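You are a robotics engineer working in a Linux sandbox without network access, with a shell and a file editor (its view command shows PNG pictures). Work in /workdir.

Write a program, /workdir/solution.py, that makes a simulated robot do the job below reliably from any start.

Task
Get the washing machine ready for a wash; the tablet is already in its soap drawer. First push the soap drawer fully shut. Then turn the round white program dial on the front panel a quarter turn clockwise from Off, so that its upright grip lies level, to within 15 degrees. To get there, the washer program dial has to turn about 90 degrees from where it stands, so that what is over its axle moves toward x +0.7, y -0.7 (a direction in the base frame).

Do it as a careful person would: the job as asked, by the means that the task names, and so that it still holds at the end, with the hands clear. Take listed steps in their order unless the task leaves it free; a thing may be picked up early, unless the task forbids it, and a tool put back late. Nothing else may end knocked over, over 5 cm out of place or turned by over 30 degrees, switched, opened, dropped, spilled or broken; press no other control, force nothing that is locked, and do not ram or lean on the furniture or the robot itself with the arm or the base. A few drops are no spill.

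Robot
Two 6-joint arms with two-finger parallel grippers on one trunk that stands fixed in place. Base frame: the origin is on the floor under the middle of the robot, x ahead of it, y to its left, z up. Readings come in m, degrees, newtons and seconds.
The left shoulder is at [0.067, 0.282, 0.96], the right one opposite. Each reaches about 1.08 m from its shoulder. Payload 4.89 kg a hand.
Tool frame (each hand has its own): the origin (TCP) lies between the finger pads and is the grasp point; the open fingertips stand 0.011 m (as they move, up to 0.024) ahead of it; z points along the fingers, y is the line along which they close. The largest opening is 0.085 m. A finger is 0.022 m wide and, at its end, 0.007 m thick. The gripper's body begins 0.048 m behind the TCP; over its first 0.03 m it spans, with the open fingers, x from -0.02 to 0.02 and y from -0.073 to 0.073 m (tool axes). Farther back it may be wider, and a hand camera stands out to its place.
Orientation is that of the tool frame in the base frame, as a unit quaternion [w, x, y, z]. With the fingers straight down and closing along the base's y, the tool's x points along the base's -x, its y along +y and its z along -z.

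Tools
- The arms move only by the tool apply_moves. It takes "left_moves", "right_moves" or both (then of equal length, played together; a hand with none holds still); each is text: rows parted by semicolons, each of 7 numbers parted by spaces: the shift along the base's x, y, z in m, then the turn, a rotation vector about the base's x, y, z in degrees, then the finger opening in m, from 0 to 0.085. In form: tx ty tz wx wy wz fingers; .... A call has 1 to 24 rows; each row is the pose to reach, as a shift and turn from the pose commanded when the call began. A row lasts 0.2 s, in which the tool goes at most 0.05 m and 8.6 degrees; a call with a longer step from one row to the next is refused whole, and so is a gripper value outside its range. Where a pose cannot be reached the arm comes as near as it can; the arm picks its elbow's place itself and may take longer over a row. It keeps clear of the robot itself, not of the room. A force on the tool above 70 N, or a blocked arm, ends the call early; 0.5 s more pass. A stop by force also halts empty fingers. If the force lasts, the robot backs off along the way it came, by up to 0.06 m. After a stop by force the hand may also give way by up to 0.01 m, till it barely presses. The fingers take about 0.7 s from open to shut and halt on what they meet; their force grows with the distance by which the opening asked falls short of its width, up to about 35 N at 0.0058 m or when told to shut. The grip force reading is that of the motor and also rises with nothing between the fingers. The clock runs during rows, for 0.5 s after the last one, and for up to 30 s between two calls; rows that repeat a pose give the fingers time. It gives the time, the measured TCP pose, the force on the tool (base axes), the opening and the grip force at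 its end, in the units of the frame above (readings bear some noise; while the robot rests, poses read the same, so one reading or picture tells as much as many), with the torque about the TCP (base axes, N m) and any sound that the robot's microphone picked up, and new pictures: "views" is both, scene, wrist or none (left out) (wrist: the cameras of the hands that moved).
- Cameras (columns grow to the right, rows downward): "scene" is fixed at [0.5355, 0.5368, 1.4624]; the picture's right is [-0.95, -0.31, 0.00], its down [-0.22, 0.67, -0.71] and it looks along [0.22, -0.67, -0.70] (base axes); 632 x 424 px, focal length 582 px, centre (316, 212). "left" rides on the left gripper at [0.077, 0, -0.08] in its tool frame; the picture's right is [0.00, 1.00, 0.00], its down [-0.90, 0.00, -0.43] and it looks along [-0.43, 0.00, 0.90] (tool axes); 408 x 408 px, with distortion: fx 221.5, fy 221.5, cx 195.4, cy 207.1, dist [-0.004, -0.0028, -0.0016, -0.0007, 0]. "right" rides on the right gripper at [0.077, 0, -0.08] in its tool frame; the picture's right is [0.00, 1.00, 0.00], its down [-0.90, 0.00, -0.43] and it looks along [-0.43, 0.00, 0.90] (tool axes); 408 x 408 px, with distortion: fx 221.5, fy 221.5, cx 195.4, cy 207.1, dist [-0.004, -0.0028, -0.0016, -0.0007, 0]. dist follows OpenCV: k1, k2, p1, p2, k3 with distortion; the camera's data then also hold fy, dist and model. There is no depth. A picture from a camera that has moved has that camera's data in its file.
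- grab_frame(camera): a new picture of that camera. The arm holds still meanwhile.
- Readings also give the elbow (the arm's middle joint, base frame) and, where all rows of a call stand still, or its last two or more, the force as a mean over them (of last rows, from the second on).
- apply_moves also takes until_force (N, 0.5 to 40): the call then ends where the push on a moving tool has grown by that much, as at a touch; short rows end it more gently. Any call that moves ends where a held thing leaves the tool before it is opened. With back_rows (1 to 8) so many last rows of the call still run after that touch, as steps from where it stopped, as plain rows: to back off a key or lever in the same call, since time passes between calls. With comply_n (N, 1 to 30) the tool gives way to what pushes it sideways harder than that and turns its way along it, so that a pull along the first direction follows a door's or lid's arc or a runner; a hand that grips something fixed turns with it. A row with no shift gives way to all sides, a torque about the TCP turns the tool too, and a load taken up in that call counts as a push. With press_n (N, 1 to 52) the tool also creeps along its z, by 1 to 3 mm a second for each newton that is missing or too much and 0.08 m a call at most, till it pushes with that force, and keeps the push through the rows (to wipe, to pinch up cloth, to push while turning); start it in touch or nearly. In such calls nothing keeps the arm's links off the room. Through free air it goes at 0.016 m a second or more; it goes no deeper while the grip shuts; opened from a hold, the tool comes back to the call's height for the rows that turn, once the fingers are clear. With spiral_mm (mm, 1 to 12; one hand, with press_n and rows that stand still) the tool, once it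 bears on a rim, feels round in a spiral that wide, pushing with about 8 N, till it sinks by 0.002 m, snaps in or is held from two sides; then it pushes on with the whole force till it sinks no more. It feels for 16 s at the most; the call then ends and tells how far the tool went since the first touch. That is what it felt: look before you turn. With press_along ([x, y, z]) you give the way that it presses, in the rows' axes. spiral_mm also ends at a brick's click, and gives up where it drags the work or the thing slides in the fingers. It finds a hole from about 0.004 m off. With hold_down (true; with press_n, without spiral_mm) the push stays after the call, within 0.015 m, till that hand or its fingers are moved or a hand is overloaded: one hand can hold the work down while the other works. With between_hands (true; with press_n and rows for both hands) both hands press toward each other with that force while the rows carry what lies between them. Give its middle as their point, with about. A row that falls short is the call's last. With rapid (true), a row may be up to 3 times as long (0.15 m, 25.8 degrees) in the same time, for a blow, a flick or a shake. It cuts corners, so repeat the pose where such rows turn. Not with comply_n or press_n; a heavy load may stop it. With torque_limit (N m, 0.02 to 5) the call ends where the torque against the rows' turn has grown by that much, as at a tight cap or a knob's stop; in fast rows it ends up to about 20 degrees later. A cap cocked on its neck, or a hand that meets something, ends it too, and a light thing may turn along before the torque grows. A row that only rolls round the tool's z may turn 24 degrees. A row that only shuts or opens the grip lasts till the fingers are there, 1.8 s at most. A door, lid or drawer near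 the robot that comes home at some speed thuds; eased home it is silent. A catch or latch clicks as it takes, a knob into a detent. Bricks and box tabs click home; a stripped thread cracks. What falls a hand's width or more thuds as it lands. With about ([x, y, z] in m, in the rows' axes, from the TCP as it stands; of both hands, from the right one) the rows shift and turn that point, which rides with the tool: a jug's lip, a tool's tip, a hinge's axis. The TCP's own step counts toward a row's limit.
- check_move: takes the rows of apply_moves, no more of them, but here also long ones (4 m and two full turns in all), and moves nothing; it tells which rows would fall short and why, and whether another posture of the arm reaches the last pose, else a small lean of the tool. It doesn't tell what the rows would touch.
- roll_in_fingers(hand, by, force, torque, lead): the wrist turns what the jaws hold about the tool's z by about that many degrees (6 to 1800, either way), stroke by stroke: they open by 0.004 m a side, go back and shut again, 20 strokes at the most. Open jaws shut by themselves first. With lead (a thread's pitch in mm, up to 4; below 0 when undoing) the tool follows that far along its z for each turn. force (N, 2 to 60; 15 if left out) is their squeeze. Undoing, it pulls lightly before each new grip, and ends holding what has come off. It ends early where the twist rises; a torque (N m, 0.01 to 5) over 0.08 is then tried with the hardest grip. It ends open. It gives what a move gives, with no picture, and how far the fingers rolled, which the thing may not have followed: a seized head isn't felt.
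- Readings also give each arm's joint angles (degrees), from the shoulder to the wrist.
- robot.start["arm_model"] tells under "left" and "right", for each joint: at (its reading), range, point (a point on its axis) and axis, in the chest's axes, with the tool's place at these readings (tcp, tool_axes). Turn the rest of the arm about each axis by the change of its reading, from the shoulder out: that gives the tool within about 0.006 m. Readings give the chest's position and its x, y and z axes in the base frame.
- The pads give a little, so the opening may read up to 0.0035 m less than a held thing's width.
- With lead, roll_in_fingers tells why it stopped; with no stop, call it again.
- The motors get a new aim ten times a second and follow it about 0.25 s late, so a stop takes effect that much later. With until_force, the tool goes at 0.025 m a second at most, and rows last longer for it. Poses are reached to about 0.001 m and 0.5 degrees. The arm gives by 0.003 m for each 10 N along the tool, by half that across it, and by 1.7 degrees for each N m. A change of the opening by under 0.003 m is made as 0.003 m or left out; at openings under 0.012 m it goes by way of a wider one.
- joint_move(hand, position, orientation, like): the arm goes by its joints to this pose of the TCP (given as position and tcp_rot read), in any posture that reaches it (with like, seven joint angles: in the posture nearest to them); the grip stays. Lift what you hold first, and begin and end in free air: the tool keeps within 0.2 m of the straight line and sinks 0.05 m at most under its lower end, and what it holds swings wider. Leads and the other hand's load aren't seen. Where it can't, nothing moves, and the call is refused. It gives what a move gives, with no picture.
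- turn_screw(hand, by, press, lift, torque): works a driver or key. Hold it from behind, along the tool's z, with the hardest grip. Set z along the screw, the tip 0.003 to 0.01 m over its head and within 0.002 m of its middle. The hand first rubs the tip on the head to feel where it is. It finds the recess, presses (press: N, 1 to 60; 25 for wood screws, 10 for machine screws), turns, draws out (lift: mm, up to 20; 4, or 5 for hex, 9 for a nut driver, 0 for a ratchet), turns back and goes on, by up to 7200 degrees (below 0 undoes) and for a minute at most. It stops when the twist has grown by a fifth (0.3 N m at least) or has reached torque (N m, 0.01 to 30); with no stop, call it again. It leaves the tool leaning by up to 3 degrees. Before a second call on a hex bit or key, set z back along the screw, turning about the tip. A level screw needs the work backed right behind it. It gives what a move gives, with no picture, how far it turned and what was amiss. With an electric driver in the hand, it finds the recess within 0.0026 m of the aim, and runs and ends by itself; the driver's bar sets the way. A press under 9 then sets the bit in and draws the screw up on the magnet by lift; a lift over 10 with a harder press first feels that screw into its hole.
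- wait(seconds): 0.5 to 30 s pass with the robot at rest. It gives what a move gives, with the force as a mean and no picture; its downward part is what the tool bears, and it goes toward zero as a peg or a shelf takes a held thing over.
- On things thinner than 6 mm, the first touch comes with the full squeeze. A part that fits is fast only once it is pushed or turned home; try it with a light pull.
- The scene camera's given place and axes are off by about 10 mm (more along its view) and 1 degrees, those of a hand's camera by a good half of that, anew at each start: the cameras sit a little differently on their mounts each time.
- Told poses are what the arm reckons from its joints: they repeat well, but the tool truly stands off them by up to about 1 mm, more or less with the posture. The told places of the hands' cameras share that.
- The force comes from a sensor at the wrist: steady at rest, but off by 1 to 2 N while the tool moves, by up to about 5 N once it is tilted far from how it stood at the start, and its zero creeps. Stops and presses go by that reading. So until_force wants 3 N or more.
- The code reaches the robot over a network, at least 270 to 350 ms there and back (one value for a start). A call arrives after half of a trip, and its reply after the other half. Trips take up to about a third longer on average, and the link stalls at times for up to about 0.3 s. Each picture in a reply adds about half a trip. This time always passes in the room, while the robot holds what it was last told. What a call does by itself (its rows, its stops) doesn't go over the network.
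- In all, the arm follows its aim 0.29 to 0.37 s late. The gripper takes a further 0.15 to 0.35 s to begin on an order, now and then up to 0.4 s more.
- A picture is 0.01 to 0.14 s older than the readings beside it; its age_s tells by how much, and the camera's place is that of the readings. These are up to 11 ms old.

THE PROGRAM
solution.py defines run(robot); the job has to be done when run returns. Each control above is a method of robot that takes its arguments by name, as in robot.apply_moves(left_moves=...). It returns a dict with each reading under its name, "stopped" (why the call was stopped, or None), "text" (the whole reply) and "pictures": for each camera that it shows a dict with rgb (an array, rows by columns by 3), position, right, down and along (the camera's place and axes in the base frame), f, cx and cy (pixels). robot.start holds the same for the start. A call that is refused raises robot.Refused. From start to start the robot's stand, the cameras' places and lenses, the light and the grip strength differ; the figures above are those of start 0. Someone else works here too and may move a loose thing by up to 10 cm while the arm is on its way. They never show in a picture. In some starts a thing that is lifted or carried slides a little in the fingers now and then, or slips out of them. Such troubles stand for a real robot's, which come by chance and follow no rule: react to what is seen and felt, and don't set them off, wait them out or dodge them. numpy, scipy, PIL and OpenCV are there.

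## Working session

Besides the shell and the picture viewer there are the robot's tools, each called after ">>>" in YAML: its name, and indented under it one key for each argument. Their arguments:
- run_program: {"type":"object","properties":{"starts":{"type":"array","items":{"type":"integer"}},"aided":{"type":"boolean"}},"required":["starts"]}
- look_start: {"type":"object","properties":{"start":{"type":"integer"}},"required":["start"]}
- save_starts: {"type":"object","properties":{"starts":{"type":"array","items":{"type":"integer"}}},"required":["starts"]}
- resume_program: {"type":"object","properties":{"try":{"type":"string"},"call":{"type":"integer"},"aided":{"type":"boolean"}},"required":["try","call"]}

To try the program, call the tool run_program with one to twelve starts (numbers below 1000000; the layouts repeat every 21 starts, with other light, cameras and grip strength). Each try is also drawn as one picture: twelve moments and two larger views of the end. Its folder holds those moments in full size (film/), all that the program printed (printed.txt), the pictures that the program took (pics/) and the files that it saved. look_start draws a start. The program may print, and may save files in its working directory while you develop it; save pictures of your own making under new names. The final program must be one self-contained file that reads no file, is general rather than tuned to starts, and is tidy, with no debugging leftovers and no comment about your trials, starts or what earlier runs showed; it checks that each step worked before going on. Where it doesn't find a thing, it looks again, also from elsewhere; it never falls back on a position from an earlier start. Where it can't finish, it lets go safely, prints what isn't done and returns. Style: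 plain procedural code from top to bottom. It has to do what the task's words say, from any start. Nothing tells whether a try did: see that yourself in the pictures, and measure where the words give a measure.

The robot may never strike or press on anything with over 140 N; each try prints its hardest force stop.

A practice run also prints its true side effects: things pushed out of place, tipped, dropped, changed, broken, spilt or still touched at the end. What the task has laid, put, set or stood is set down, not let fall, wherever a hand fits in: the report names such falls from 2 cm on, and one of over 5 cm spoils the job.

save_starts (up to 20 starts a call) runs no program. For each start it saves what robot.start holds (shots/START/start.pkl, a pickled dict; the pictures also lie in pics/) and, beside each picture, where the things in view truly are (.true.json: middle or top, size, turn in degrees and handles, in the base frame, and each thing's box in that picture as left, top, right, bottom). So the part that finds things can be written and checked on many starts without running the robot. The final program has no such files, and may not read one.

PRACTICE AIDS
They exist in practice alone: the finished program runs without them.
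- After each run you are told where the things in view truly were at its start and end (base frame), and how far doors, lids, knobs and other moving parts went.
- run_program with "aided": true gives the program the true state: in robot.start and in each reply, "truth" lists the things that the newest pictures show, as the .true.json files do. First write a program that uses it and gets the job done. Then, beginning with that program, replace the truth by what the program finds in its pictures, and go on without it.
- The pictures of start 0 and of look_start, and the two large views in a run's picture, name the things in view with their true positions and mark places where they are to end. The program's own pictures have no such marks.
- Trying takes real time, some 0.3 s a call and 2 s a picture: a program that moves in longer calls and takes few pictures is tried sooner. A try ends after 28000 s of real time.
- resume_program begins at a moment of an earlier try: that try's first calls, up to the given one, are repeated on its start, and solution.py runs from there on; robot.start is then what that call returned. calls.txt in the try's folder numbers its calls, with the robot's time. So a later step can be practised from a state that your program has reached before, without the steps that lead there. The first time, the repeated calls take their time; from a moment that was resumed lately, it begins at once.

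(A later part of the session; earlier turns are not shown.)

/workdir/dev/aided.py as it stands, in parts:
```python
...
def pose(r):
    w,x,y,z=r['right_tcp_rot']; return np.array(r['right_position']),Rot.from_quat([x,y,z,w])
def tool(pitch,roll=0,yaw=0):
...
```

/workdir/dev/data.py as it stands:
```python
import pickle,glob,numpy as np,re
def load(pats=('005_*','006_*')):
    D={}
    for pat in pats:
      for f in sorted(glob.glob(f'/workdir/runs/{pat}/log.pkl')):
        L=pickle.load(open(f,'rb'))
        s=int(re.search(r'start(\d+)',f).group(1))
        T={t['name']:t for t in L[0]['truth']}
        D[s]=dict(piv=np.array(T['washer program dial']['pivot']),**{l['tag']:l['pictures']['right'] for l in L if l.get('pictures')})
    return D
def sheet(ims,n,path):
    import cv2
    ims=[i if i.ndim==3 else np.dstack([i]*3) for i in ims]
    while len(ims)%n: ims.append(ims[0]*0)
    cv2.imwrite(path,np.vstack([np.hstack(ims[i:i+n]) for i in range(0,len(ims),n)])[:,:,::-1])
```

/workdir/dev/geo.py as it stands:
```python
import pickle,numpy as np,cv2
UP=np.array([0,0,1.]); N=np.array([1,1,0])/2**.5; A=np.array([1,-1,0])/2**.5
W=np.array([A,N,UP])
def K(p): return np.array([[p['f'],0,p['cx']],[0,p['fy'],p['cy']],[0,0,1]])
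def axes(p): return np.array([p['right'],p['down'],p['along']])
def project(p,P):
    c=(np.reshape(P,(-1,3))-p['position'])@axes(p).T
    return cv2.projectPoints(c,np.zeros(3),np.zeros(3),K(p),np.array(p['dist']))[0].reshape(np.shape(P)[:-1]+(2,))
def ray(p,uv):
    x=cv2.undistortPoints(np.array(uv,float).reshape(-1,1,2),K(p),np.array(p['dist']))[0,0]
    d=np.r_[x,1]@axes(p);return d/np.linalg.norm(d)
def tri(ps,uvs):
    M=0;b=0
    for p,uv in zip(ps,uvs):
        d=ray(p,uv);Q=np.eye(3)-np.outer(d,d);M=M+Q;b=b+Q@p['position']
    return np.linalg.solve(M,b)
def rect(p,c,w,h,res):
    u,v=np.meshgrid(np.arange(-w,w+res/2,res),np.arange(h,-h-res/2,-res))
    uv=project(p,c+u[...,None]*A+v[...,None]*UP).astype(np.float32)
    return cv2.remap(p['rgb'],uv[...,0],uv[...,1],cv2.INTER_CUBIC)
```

View /workdir/dev/a.png

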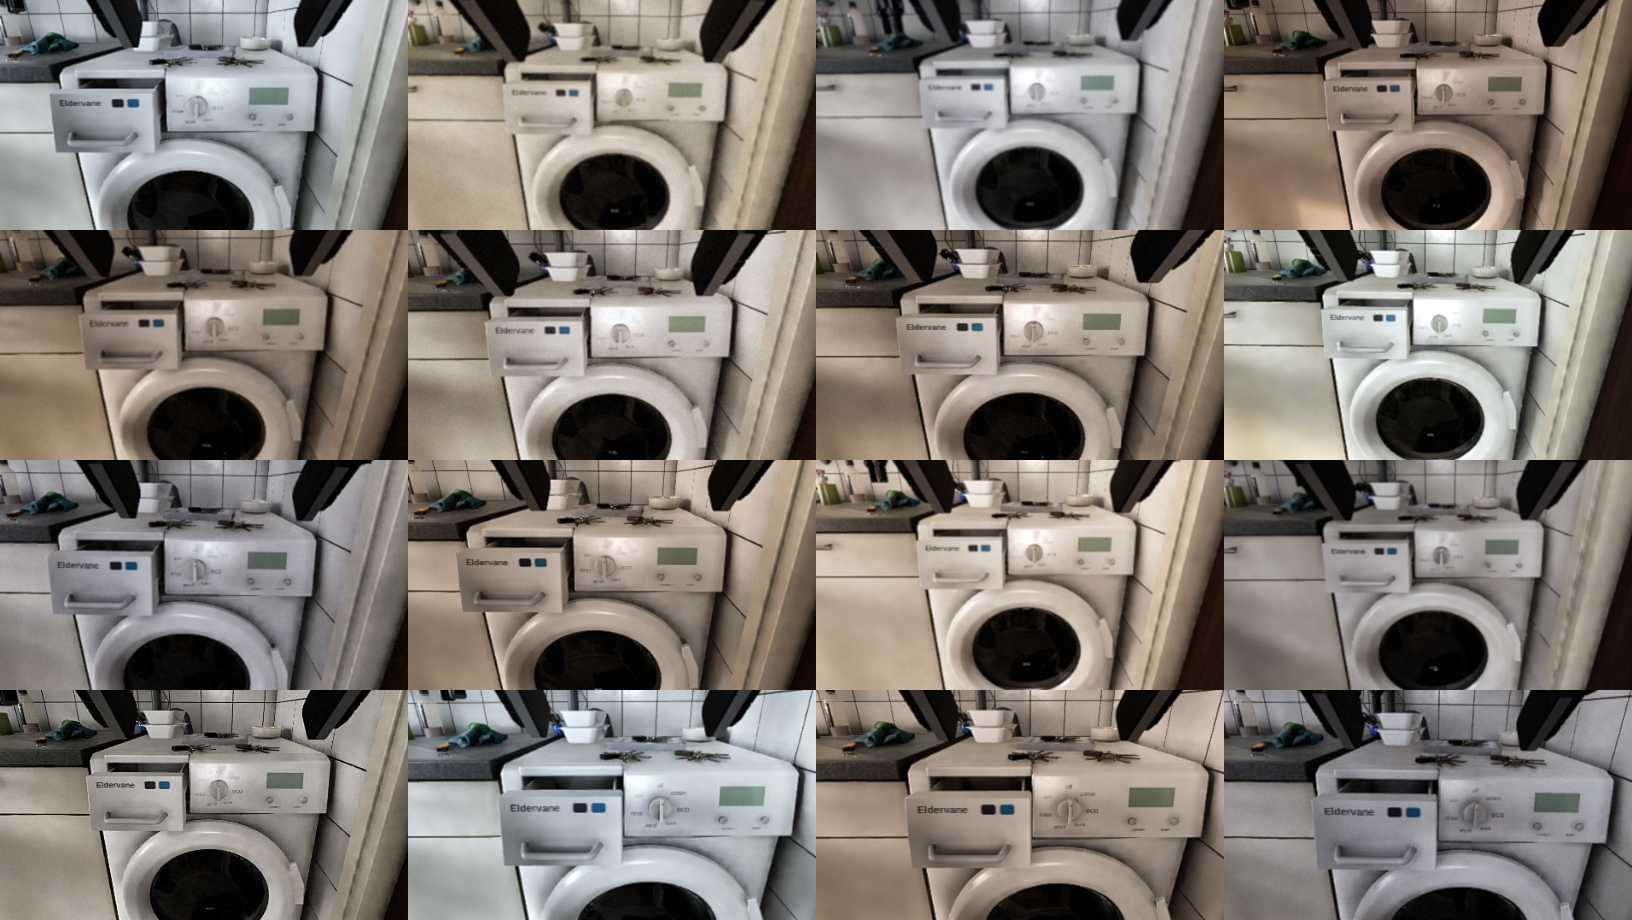

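View /workdir/dev/b.png

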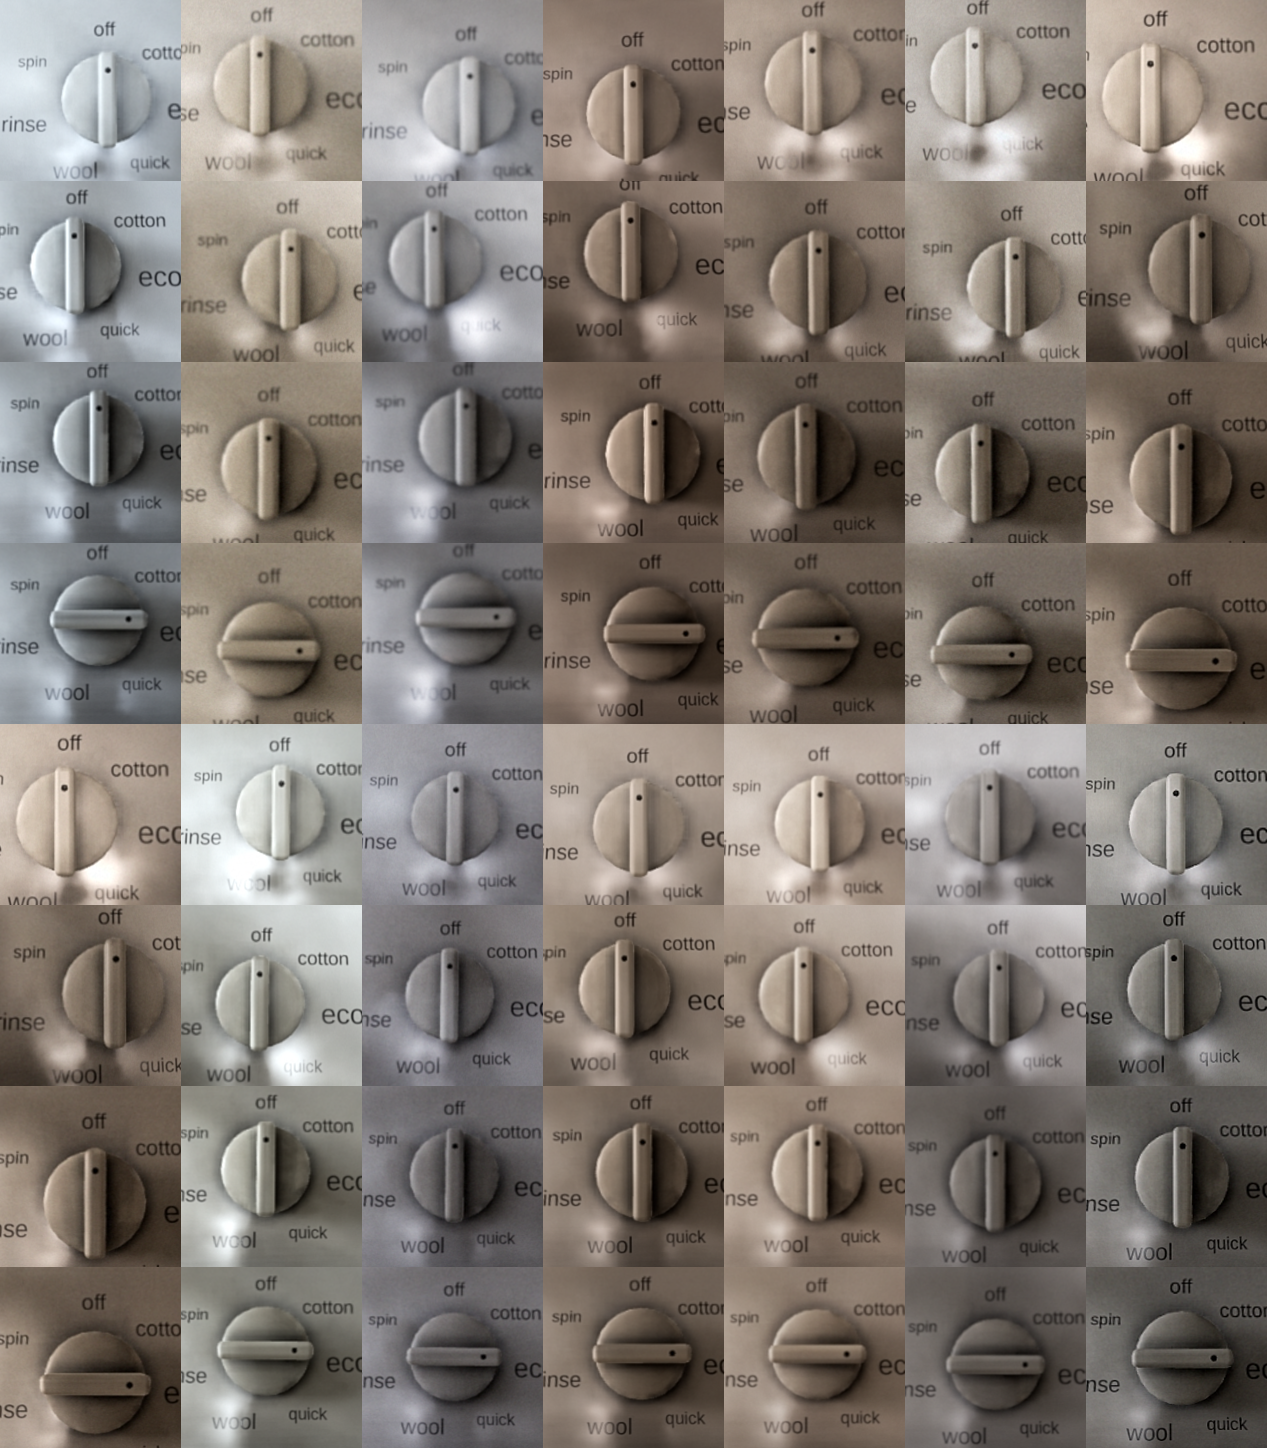

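```bash
cd /workdir; cat > solution.py <<'E'
"""Push a washer's soap drawer shut, then turn its program dial a quarter turn clockwise.

The right hand does the work, guided by its own camera. The green display marks the
front panel and the blue badge marks the drawer; the dial is sought between the two.
Lengths are in metres. Angles are in degrees, clockwise as seen from before the washer.
"""
import cv2
import numpy as np
from scipy.spatial.transform import Rotation

# The washer's axes follow from the way that the task says the dial's top moves.
UP = np.array([0.0, 0.0, 1.0])
RIGHT = np.array([1.0, -1.0, 0.0]) / np.sqrt(2.0)
INWARD = np.cross(UP, RIGHT)
STILL = np.zeros(3)

# The hand.
CAMERA_IN_TOOL = np.array([0.077, 0.0, -0.08])
FINGERTIP = 0.024
WIDE, STRADDLE, SHUT = 0.085, 0.028, 0.0
MOST_ROWS = 23

# Pairs of places, high before the robot, to look for the washer from: (places, pitch, yaw).
LOOKOUTS = [
    (([0.55, -0.25, 1.00], [0.52, -0.12, 1.00]), 45.0, 0.0),
    (([0.56, -0.06, 0.98], [0.60, -0.19, 0.98]), 35.0, 0.0),
    (([0.55, -0.22, 1.10], [0.52, -0.08, 1.10]), 50.0, -20.0),
    (([0.55, -0.08, 1.06], [0.58, -0.20, 1.06]), 50.0, 15.0),
]

# The drawer.
BADGE_TO_BARE_FRONT = -0.05 * RIGHT - 0.022 * UP
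PUSH_PITCH = 15.0
PUSH_FORCES = (15.0, 22.0, 30.0)
FLUSH_WITHIN = 0.012

# The dial.
DIAL_RADII = np.arange(0.018, 0.0305, 0.001)
DIAL_VIEW_DISTANCE = 0.16
GRIP_WIDTHS = (0.004, 0.016)
GOAL_ANGLE = 90.0
GOAL_WITHIN = 6.0
TWIST_LIMIT = 1.0
ATTEMPTS = 3


# ---------------------------------------------------------------- moving

def tool_pose(reading):
    """The right hand's position and orientation in a reading."""
    w, x, y, z = reading["right_tcp_rot"]
    return np.array(reading["right_position"]), Rotation.from_quat([x, y, z, w])


def facing(pitch=0.0, roll=0.0, yaw=0.0):
    """Fingers toward the washer with the camera below, then tipped down, rolled and panned."""
    level = Rotation.from_matrix(np.column_stack([-UP, -RIGHT, INWARD]))
    return (Rotation.from_euler("z", yaw, degrees=True) * level
            * Rotation.from_euler("YZ", [pitch, roll], degrees=True))


def move_by(robot, opening, shift=STILL, turn=STILL, step=0.03, rest=1, **options):
    """Shift and turn the hand in even rows, then let it settle for some more."""
    count = max(np.linalg.norm(shift) / step, np.linalg.norm(turn) / 8.0, 1.0)
    count = min(int(np.ceil(count)), MOST_ROWS)
    parts = [(i + 1) / count for i in range(count)] + [1.0] * rest
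    rows = [" ".join(f"{value:.5f}" for value in (*shift * part, *turn * part, opening))
            for part in parts]
    return robot.apply_moves(right_moves=";".join(rows), **options)


def move_to(robot, now, position, orientation, opening, **options):
    """Take the hand to a pose through free air, and make sure that it got there."""
    for _ in range(2):
        here, turned = tool_pose(now)
        turn = (orientation * turned.inv()).as_rotvec(degrees=True)
        now = move_by(robot, opening, position - here, turn, **options)
        if now["stopped"]:
            raise RuntimeError(f"the arm was stopped on its way ({now['stopped']})")
        here, turned = tool_pose(now)
        askew = np.degrees((orientation * turned.inv()).magnitude())
        if np.linalg.norm(position - here) < 0.004 and askew < 2.0:
            return now
    raise RuntimeError("the arm did not reach its pose")


def look_from(robot, now, position, orientation):
    """Go to a pose and take a picture with the hand's camera."""
    now = move_to(robot, now, position, orientation, WIDE, views="wrist")
    return now, now["pictures"]["right"]


# ---------------------------------------------------------------- seeing

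def face_on(picture, centre, half_width, half_height, pixel):
    """Redraw a picture, upright and to scale, on a plane that faces as the washer does.

    Returns the logarithm of the colours and the place in the room of each pixel.
    """
    across, above = np.meshgrid(np.arange(-half_width, half_width, pixel),
                                np.arange(half_height, -half_height, -pixel))
    places = centre + across[..., None] * RIGHT + above[..., None] * UP
    axes = np.array([picture["right"], picture["down"], picture["along"]])
    local = (places - picture["position"]) @ axes.T
    depth = np.maximum(local[..., 2], 1e-3)
    x, y = np.clip(local[..., 0] / depth, -2, 2), np.clip(local[..., 1] / depth, -2, 2)
    k1, k2, p1, p2, k3 = picture.get("dist", np.zeros(5))
    r2 = x * x + y * y
    radial = 1 + r2 * (k1 + r2 * (k2 + r2 * k3))
    columns = picture["cx"] + picture["f"] * (x * radial + 2 * p1 * x * y + p2 * (r2 + 2 * x * x))
    rows = picture["cy"] + picture.get("fy", picture["f"]) * (
        y * radial + p1 * (r2 + 2 * y * y) + 2 * p2 * x * y)
    image = cv2.remap(np.ascontiguousarray(picture["rgb"]), columns.astype(np.float32),
                      rows.astype(np.float32), cv2.INTER_CUBIC)
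    return np.log(image.astype(np.float32) + 10.0), places


def blur(image, sigma):
    return cv2.GaussianBlur(image, (0, 0), sigma)


def grown(mask, pixels):
    return cv2.dilate(mask.astype(np.uint8), np.ones((2 * pixels + 1,) * 2, np.uint8)) > 0


def colour_patches(picture, tint_weights, least_tint):
    """Tinted rectangles on a light ground, each as (ray, width, height) at unit depth."""
    distance, pixel = 0.5, 0.002
    eye = picture["position"]
    image, places = face_on(picture, eye + distance * INWARD - 0.15 * UP, 0.6, 0.35, pixel)
    image = blur(image, 1.0)
    light = image.mean(axis=2)
    white = np.percentile(light, 90)
    tint = image @ np.float32(tint_weights)
    tint -= np.median(tint[light > white - 0.5])
    count, labels, stats, _ = cv2.connectedComponentsWithStats((tint > least_tint).astype(np.uint8))
    patches = []
    for label in range(1, count):
        left, top, width, height, area = stats[label]
        if area < 12:
            continue
        box = np.s_[max(top - 8, 0):top + height + 8, max(left - 8, 0):left + width + 8]
        core = labels[box] == label
        ground = grown(core, 6) & ~grown(core, 2)
        if not ground.any() or np.percentile(light[box][ground], 35) < white - 0.9:
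            continue
        inner, outer = np.percentile(tint[box][core], 75), np.median(tint[box][ground])
        if inner - outer < least_tint:
            continue
        patch = grown(core, 2) & (tint[box] > (inner + outer) / 2)
        rows, columns = np.nonzero(patch)
        width, height = np.sqrt(12) * columns.std(), np.sqrt(12) * rows.std()
        if patch.sum() > 0.85 * width * height:
            ray = (places[box][patch].mean(axis=0) - eye) / distance
            patches.append((ray, width * pixel / distance, height * pixel / distance))
    return patches


def locate_patches(pictures, tint_weights, least_tint, widths, heights):
    """Where the patches of a given tint and size are that both pictures show."""
    eyes = [picture["position"] for picture in pictures]
    first, second = (colour_patches(picture, tint_weights, least_tint) for picture in pictures)
    found = []
    for one in first:
        for other in second:
            rays = np.column_stack([one[0], -other[0]])
            depths = np.linalg.lstsq(rays, eyes[1] - eyes[0], rcond=None)[0]
            ends = [eye + depth * patch[0] for eye, depth, patch in zip(eyes, depths, (one, other))]
            sized = all(widths[0] < depth * patch[1] < widths[1]
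                        and heights[0] < depth * patch[2] < heights[1]
                        for depth, patch in zip(depths, (one, other)))
            if sized and np.linalg.norm(ends[0] - ends[1]) < 0.012:
                found.append(np.mean(ends, axis=0))
    return found


def find_front(pictures):
    """The panel's green display and, to its left, the drawer's blue badge; or None."""
    displays = locate_patches(pictures, (-0.5, 1.0, -0.5), 0.07, (0.05, 0.14), (0.02, 0.07))
    badges = locate_patches(pictures, (-1.0, 0.0, 1.0), 0.25, (0.01, 0.04), (0.008, 0.035))
    for display in displays:
        for badge in badges:
            apart = display - badge
            if 0.15 < apart @ RIGHT < 0.45 and abs(apart @ UP) < 0.07 and -0.04 < apart @ INWARD < 0.25:
                return display, badge
    return None


def edge_directions(grey, sigma):
    """Each pixel's gradient as a complex number of twice its angle, at most 1 long."""
    fine = blur(grey, sigma) - blur(grey, 3 * sigma)
    slope = cv2.Sobel(fine, cv2.CV_32F, 1, 0) + 1j * cv2.Sobel(fine, cv2.CV_32F, 0, 1)
    return slope ** 2 / (np.abs(slope) ** 2 + (2 * np.median(np.abs(slope))) ** 2 + 1e-9)


def roundest_edge(edges, pixel):
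    """The circle of a dial's size that the edges follow best: (fit, row, column, radius)."""
    circles = []
    for radius in DIAL_RADII / pixel:
        span = np.arange(-int(radius) - 3, int(radius) + 4)
        offsets = span[None, :] + 1j * span[:, None]
        ring = np.exp(-0.5 * (np.abs(offsets) - radius) ** 2) * np.exp(2j * np.angle(offsets))
        ring /= np.abs(ring).sum()
        fit = sum(cv2.filter2D(np.float32(part(edges)), -1, np.float32(part(ring)),
                               borderType=cv2.BORDER_CONSTANT) for part in (np.real, np.imag))
        circles.append((fit.max(), *np.unravel_index(fit.argmax(), fit.shape), radius))
    return max(circles)


def find_dial(picture, near, half_width, half_height, pixel):
    """The round dial in a window of the panel: (middle, grip's angle from upright); or None."""
    image, places = face_on(picture, near, half_width, half_height, pixel)
    grey = image.mean(axis=2)
    edges = edge_directions(grey, 1.5)
    fit, row, column, radius = roundest_edge(edges, pixel)
    rows, columns = np.indices(grey.shape)
    offsets = (columns - column) + 1j * (rows - row)
    grip = edges[np.abs(offsets) < 0.7 * radius].mean()
    if fit < 0.2 or abs(grip) < 0.15:
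        return None
    # The grip's edges give its line, and its dark dot tells which end points.
    angle = np.degrees(np.angle(grip)) / 2
    lengthwise = offsets * 1j * np.exp(-1j * np.radians(angle)) / radius
    spots = blur(grey, 0.003 / pixel) - blur(grey, 0.001 / pixel)
    ends = [spots[np.abs(lengthwise - end) < 0.22].max() for end in (0.62, -0.62)]
    if ends[1] > ends[0]:
        angle += 180.0
    return places[row, column], (angle + 45.0) % 360.0 - 45.0
E
cd dev; cat > t1.py <<'E'
import sys,time; sys.path.insert(0,'/workdir')
from data import *; import solution as S
from geo import W,N,A,UP
np.set_printoptions(precision=1,suppress=True,linewidth=200)
D=load()
for s,d in D.items():
    piv=d['piv']; t=time.time()
    out=[]
    for k in (('s1','s2'),('c1','c2')):
        f=S.find_front([d[x] for x in k])
        out.append(None if f is None else [W@(x-piv)*1000 for x in f])
    print(s,*out[0],'|',*out[1],'gap %.1f'%(out[1][0][1]-out[1][1][1]),'%.2fs'%(time.time()-t))
for s,d in D.items():
    piv=d['piv']; t=time.time()
    disp,badge=S.find_front([d['c1'],d['c2']])
    o=[]
    for k in ('c1','c2'):
        r=S.find_dial(d[k],(disp+badge)/2-.02*N-.02*UP,.12,.07,.001)
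        o.append(None if r is None else ((W@(r[0]-piv)*1000)[[0,2]],round(float(r[1]))))
    m={}
    for k in ('d90','d-90','d0','e90','e0'):
        r=S.find_dial(d[k],piv-.012*N,.06,.06,.0005)
        m[k]=None if r is None else ((W@(r[0]-piv)*1000)[[0,2]],round(float(r[1]),1))
    print(s,*o,'|',(m['d90'][0]+m['d-90'][0])/2,[v[1] for v in m.values()],m['d0'][0]-m['e0'][0],m['d90'][0]-m['e90'][0],'%.2fs'%(time.time()-t))
E
python3 t1.py
```

```text
0 [170.4  17.6  20. ] [-108.5  -80.6   38.9] | [167.7  12.7  24.3] [-108.2   16.8   41.7] gap -4.2 0.24s
1 [164.   -1.4  11.7] [-113.1 -100.2   33. ] | [163.1   0.2  11.9] [-113.8    4.7   31.2] gap -4.5 0.21s
10 [176.1  16.2  24.3] [-104.   -81.7   41. ] | [170.7   6.5  27.6] [-104.2   15.3   42.5] gap -8.8 0.21s
14 [173.1   7.1  24.3] [-103.6  -91.5   41.4] | [173.6   6.   22.8] [-103.2    7.8   39.1] gap -1.7 0.22s
17 [155.6   1.3  32.1] [-118.8  -99.8   48.4] | [158.2  -0.6  27.1] [-118.2   -1.1   44.1] gap 0.6 0.21s
19 [156.5   3.8  11.6] [-121.   -99.    32.4] | [156.1   2.4  11.9] [-119.6   -0.2   30.5] gap 2.7 0.23s
2 [166.2 -10.7  23. ] [-110.7 -109.3   42.7] | [165.6 -12.   17.9] [-110.2   -9.8   37.1] gap -2.2 0.21s
22 [159.5  14.3  15.6] [-116.1  -87.7   40.1] | [160.6  16.5  18.3] [-115.8   16.1   41.2] gap 0.4 0.21s
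27 [165.8  14.3  10. ] [-111.4  -84.    34.9] | [164.5  13.3  13.6] [-110.8   16.    36.6] gap -2.7 0.22s
3 [169.1  12.6  20.1] [-108.7  -86.5   39.6] | [168.5  11.6  21.2] [-108.7   13.4   39.8] gap -1.8 0.22s
4 [165.6   8.9  21.1] [-109.8  -88.1   39.2] | [165.9  10.5  20.2] [-109.9   15.7   38.3] gap -5.2 0.21s
7 [164.9   7.1  16. ] [-112.1  -88.1   32.8] | [163.9   6.7  16. ] [-112.3   12.    33.3] gap -5.3 0.19s
8 [166.1   5.4  20.4] [-110.2  -92.4   40.1] | [166.1   4.9  20.4] [-109.5    4.6   39.9] gap 0.4 0.20s
0 (array([2.7, 5. ]), 2) (array([4.7, 4. ]), -4) | [ 1. -1.] [-1.0, -0.4, -0.2, 89.9, 90.3] [-0.5  0. ] [ 0. -2.] 0.62s
1 (array([-1.3, -6.4]), 1) (array([ 0.7, -5.4]), 178) | [ 1.8 -1. ] [0.5, -0.6, 180.5, 91.0, 90.8] [ 1.5 -0.5] [ 0.  -0.5] 0.64s
10 (array([6.2, 7. ]), 180) (array([10.2,  7. ]), 178) | [-1.5 -0.8] [-0.2, -0.5, 0.1, 90.0, 90.0] [0.  0.5] [-1.5 -1. ] 0.61s
14 (array([8.2, 3. ]), 0) (array([10.2,  2. ]), -4) | [-0.7 -1. ] [-0.4, -0.7, -0.6, 90.5, 90.7] [ 0.  -1.5] [0.  0.5] 0.64s
17 (array([-7. ,  7.6]), 1) (array([-5. ,  6.6]), 178) | [ 0.3 -0.8] [-0.8, 0.0, -0.7, 88.7, 89.4] [0.5 0. ] [-0.5  0.5] 0.60s
19 (array([-8.8, -5.8]), -1) (array([-6.8, -6.8]), -4) | [0.5 0.2] [-1.0, -0.2, -0.9, 88.6, 90.3] [0.  0.5] [1.  1.5] 0.62s
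2 None (array([ 2.7, -0.5]), -5) | [-0.2 -1.3] [-0.8, 0.1, 0.2, 90.0, 90.0] [-0.5 -1. ] [1.  0.5] 0.62s
22 (array([-4.6,  1.7]), 3) (array([-2.6,  3.7]), -3) | [ 0.  -1.3] [0.7, 0.6, 0.9, 89.7, 91.6] [0. 0.] [0. 0.] 0.61s
27 (array([-0.1, -3.9]), 1) (array([-0.1, -2.9]), 179) | [ 0.5 -1. ] [1.0, 1.2, 0.3, 91.0, 90.0] [0. 1.] [-0.5  0. ] 0.63s
3 (array([3.9, 2.5]), 0) (array([4.9, 2.5]), -2) | [-1.  -1.8] [-0.4, -0.4, -0.3, 90.0, 90.0] [0.5 0. ] [-0.5  0. ] 0.61s
4 (array([2. , 1.2]), 1) (array([3. , 1.2]), 179) | [-1.5 -2. ] [-0.3, 0.2, -1.4, 90.7, 90.7] [0. 0.] [-0.5 -1. ] 0.64s
7 (array([ 1.8, -2.3]), -1) (array([ 2.8, -3.3]), 179) | [-0.7 -1.3] [0.4, 0.4, -0.1, 90.2, 90.1] [0.  0.5] [-1.5 -2.5] 0.63s
8 (array([1.3, 2.2]), 0) (array([3.3, 2.2]), -2) | [-0.7 -1. ] [-0.3, -0.2, -0.3, 90.5, 90.7] [1.5 0. ] [-0.5  0. ] 0.64s
```

```bash
cd /workdir; python3 - <<'E'
s=open('solution.py').read()
i=s.index('def find_dial(')
s=s[:i]+'''def rim_centre(grey, centre, radius, grip_angle):
    """Refine a circle's centre (column + row j) on its sharpest edges, away from the grip's ends."""
    bearings = np.radians(np.r_[30:150, 210:330] + grip_angle - 90.0)
    radii = radius + np.arange(-5.0, 5.1, 0.25)
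    points = centre + np.exp(1j * bearings)[:, None] * radii
    polar = cv2.remap(grey, np.float32(points.real), np.float32(points.imag), cv2.INTER_CUBIC,
                      borderMode=cv2.BORDER_REPLICATE)
    sectors = polar.reshape(-1, 8, len(radii)).mean(axis=1)
    slopes = np.gradient(gaussian_filter1d(sectors, 3.0, axis=1, mode="nearest"), axis=1)
    sharp = np.abs(slopes - np.median(slopes, axis=1, keepdims=True))
    reach = radii[sharp.argmax(axis=1)]
    bearings = bearings.reshape(-1, 8).mean(axis=1)
    terms = np.column_stack([np.cos(bearings), np.sin(bearings), np.ones(len(bearings))])
    fit = least_squares(lambda v: terms @ v - reach, [0.0, 0.0, radius], loss="cauchy", f_scale=0.5)
    return centre + fit.x[0] + 1j * fit.x[1]


def dark_spots(grey, sigma):
    """How much each pixel is the middle of a dark spot rather than of a dark line."""
    smooth = blur(grey, sigma)
    xx, yy, xy = (cv2.Sobel(smooth, cv2.CV_32F, *order) for order in ((2, 0), (0, 2), (1, 1)))
    return (xx + yy) / 2 - np.hypot((xx - yy) / 2, xy)


def find_dial(picture, near, half_width, half_height, pixel):
    """The round dial in a window of the panel: (middle, grip's angle from upright); or None."""
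    image, places = face_on(picture, near, half_width, half_height, pixel)
    grey = image.mean(axis=2)
    edges = edge_directions(grey, 1.5)
    fit, row, column, radius = roundest_edge(edges, pixel)
    rows, columns = np.indices(grey.shape)
    pixels = columns + 1j * rows
    centre = pixels[row, column]
    grip = edges[np.abs(pixels - centre) < 0.7 * radius].mean()
    DBG.append((fit, abs(grip), radius*pixel))
    if fit < 0.15 or abs(grip) < 0.15:
        return None
    angle = np.degrees(np.angle(grip)) / 2
    centre = rim_centre(grey, centre, radius, angle)
    # The dark dot lies on the grip's middle line, toward the end that points.
    pointing = -1j * np.exp(1j * np.radians(angle))
    on_grip = (pixels - centre) / pointing / radius
    likely = (np.abs(on_grip.imag) < 0.2) & (np.abs(np.abs(on_grip.real) - 0.6) < 0.22)
    spots = np.where(likely, dark_spots(grey, 0.001 / pixel), 0.0)
    dot = on_grip.flat[spots.argmax()]
    weights = np.maximum(spots - spots.max() / 2, 0.0) * (np.abs(on_grip - dot) < 0.15)
    c0=centre
    centre += 1j * pointing * radius * np.average(on_grip.imag, weights=weights)
    DBG.append((spots.max(), spots[np.abs(on_grip + dot) < 0.3].max(), abs(dot.real)*radius*pixel, (centre-c0)*pixel))
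    if dot.real < 0:
        angle += 180.0
    middle = places[0, 0] + pixel * (centre.real * RIGHT - centre.imag * UP)
    return middle, (angle + 45.0) % 360.0 - 45.0
DBG=[]
'''
s=s.replace('from scipy.spatial','from scipy.ndimage import gaussian_filter1d\nfrom scipy.optimize import least_squares\nfrom scipy.spatial')
open('solution.py','w').write(s)
E
cd dev; cat > t2.py <<'E'
import sys,time; sys.path.insert(0,'/workdir')
from data import *; import solution as S
from geo import W,N,A,UP
np.set_printoptions(precision=1,suppress=True,linewidth=200)
D=load(); G={}
for s,d in D.items():
    piv=d['piv']; t=time.time()
    disp,badge=S.find_front([d['c1'],d['c2']])
    o=[]
    for k in ('c1','c2'):
        S.DBG.clear()
        r=S.find_dial(d[k],(disp+badge)/2-.02*N-.02*UP,.12,.07,.001); G.setdefault(k,[]).append([*S.DBG[0],*S.DBG[-1][:3]])
        o.append(None if r is None else ((W@(r[0]-piv)*1000)[[0,2]],round(float(r[1]))))
    m={}
    for k in ('d90','d-90','d0','e90','e0'):
        S.DBG.clear()
        r=S.find_dial(d[k],piv-.02*N,.06,.06,.0005); G.setdefault(k,[]).append([*S.DBG[0],*S.DBG[-1][:3]])
        m[k]=None if r is None else ((W@(r[0]-piv)*1000)[[0,2]],round(float(r[1]),1))
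    z=np.array([m[k][0]@[1,1j] for k in ('d90','d-90','d0')]); M=np.c_[np.ones(3),np.exp(-1j*np.radians([90,-90,0]))]
    x=np.linalg.lstsq(M,z,rcond=None)[0]
    print(s,*o,'|',x,np.abs(M@x-z).max().round(1),[v[1] for v in m.values()],m['d0'][0]-m['e0'][0],m['d90'][0]-m['e90'][0])
np.set_printoptions(precision=3)
for k,v in G.items(): print(k,np.min(v,0),np.max(v,0),(np.array(v)[:,4]/np.array(v)[:,3]).max())
E
python3 t2.py
```

```text
0 (array([5.6, 6. ]), 2) (array([3., 5.]), -4) | [0.5-1.j 3.4+8.j] 0.5 [-1.2, -0.2, -0.3, 89.8, 90.5] [-1.8 -0.6] [1.  0.4]
1 (array([ 1.2, -5.2]), 1) (array([-3.1, -6. ]), -2) | [ 1.8-0.7j -3. -7.4j] 0.5 [0.5, -0.5, 0.2, 91.0, 91.0] [-0.3  0.6] [-0.4 -0.8]
10 (array([10. ,  9.3]), 0) (array([6.8, 5.7]), -2) | [-0.1-1.j   6.4+8.5j] 0.3 [-0.1, -0.8, 0.1, 90.0, 89.8] [ 0.5 -0.8] [0.5 0.3]
14 (array([11.8,  4.4]), 0) (array([8.4, 2.1]), -4) | [-0.5-1.1j 10.2+0.5j] 0.4 [-0.3, -0.7, -0.4, 90.3, 90.8] [ 0.8 -0.7] [-0.3  0.9]
17 (array([-3.6,  8.4]), 1) (array([-7.6,  6.8]), -2) | [ 0.3-0.7j -4.3-1.3j] 0.4 [-0.6, 0.0, -0.5, 88.7, 89.5] [-0.4  0.6] [ 0.  -0.1]
19 (array([-6.1, -5.3]), -1) (array([-9.8, -7.5]), -4) | [-0. -0.4j -6.7-9.6j] 0.3 [-1.1, -0.2, -0.9, 88.7, 90.4] [-0.5  0.4] [-0.  -0.5]
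2 None (array([ 0.7, -0.5]), -5) | [-0.1 -0.9j  2.4-12.j ] 0.8 [-0.7, -0.2, 0.1, 89.7, 89.9] [-0.   1.3] [-0.2  0.4]
22 (array([-2.5,  1.8]), 3) (array([-5.5,  3.3]), -3) | [-0.6-1.6j -2.3+5.2j] 0.2 [0.4, 0.5, 1.1, 89.4, 91.5] [ 0.  -0.3] [0.4 0.5]
27 (array([ 3.1, -2.6]), 1) (array([-0.9, -0.5]), -1) | [-0.-1.j   1.+1.5j] 0.1 [0.9, 1.1, 0.4, 90.9, 89.8] [0.3 0.3] [0.1 0. ]
3 (array([6.2, 3.3]), 0) (array([2.4, 2. ]), -2) | [-0.6-1.7j  4.6+3.6j] 0.5 [-0.4, -0.1, -0.3, 90.1, 89.9] [0.9 0. ] [0.1 0.6]
4 (array([4. , 2.6]), 1) (array([0.6, 1.6]), -1) | [-1.1-2.j   2.5+4.1j] 0.4 [-0.3, 0.3, -1.2, 90.8, 90.6] [0.1 0.3] [0.3 0.4]
7 (array([ 2.4, -1.8]), -1) (array([-1.9, -2.9]), -1) | [-0.5-1.1j  0.2-2.2j] 0.3 [0.0, 0.3, 0.0, 90.3, 90.0] [-0.2  0.5] [-0.4  0.1]
8 (array([4.2, 3. ]), 0) (array([0.7, 2. ]), -2) | [-0.6-0.8j  3.6+0.5j] 0.1 [-0.5, -0.2, -0.3, 90.5, 90.2] [ 0.3 -0.1] [0.1 0.3]
c1 [0.462 0.073 0.019 0.121 0.009 0.01 ] [0.573 0.701 0.026 0.978 0.073 0.019] 0.2221917014858465
c2 [0.495 0.399 0.024 0.057 0.01  0.011] [0.648 0.558 0.025 1.554 0.039 0.012] 0.5376921738257457
d90 [0.434 0.384 0.021 0.23  0.001 0.014] [0.64  0.548 0.024 0.586 0.014 0.016] 0.03986901593191853
d-90 [0.448 0.462 0.022 0.262 0.002 0.014] [0.65  0.577 0.027 0.739 0.038 0.016] 0.06752765102183744
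d0 [0.625 0.525 0.023 0.257 0.003 0.014] [0.784 0.605 0.026 0.708 0.045 0.015] 0.0968034354419721
e90 [0.363 0.369 0.021 0.22  0.009 0.014] [0.619 0.502 0.024 0.659 0.034 0.016] 0.09066517620984749
e0 [0.569 0.457 0.023 0.266 0.009 0.013] [0.772 0.536 0.026 0.671 0.065 0.017] 0.14464387919515925
```

```bash
cd /workdir/dev; cat > t3.py <<'E'
import sys,time; sys.path.insert(0,'/workdir')
from data import *; import solution as S, cv2
from geo import W,N,A,UP
D=load(); ims=[]
for s in (2,10,22,19):
  d=D[s]
  disp,badge=S.find_front([d['c1'],d['c2']])
  for k in ('c1','c2'):
    im,pl=S.face_on(d[k],(disp+badge)/2-.02*N-.02*UP,.12,.07,.001)
    e=S.edge_directions(im.mean(2),1.5); f,r,c,R=S.roundest_edge(e,.001)
    v=cv2.resize(np.clip(np.exp(im)-10,0,255).astype(np.uint8),None,fx=3,fy=3,interpolation=cv2.INTER_CUBIC)
    cv2.circle(v,(int(c*3+1),int(r*3+1)),int(R*3),(255,0,0),1); ims.append(v[:420,:720])
sheet(ims,2,'a.png')
E
python3 t3.py
```

```text
(no output)
```

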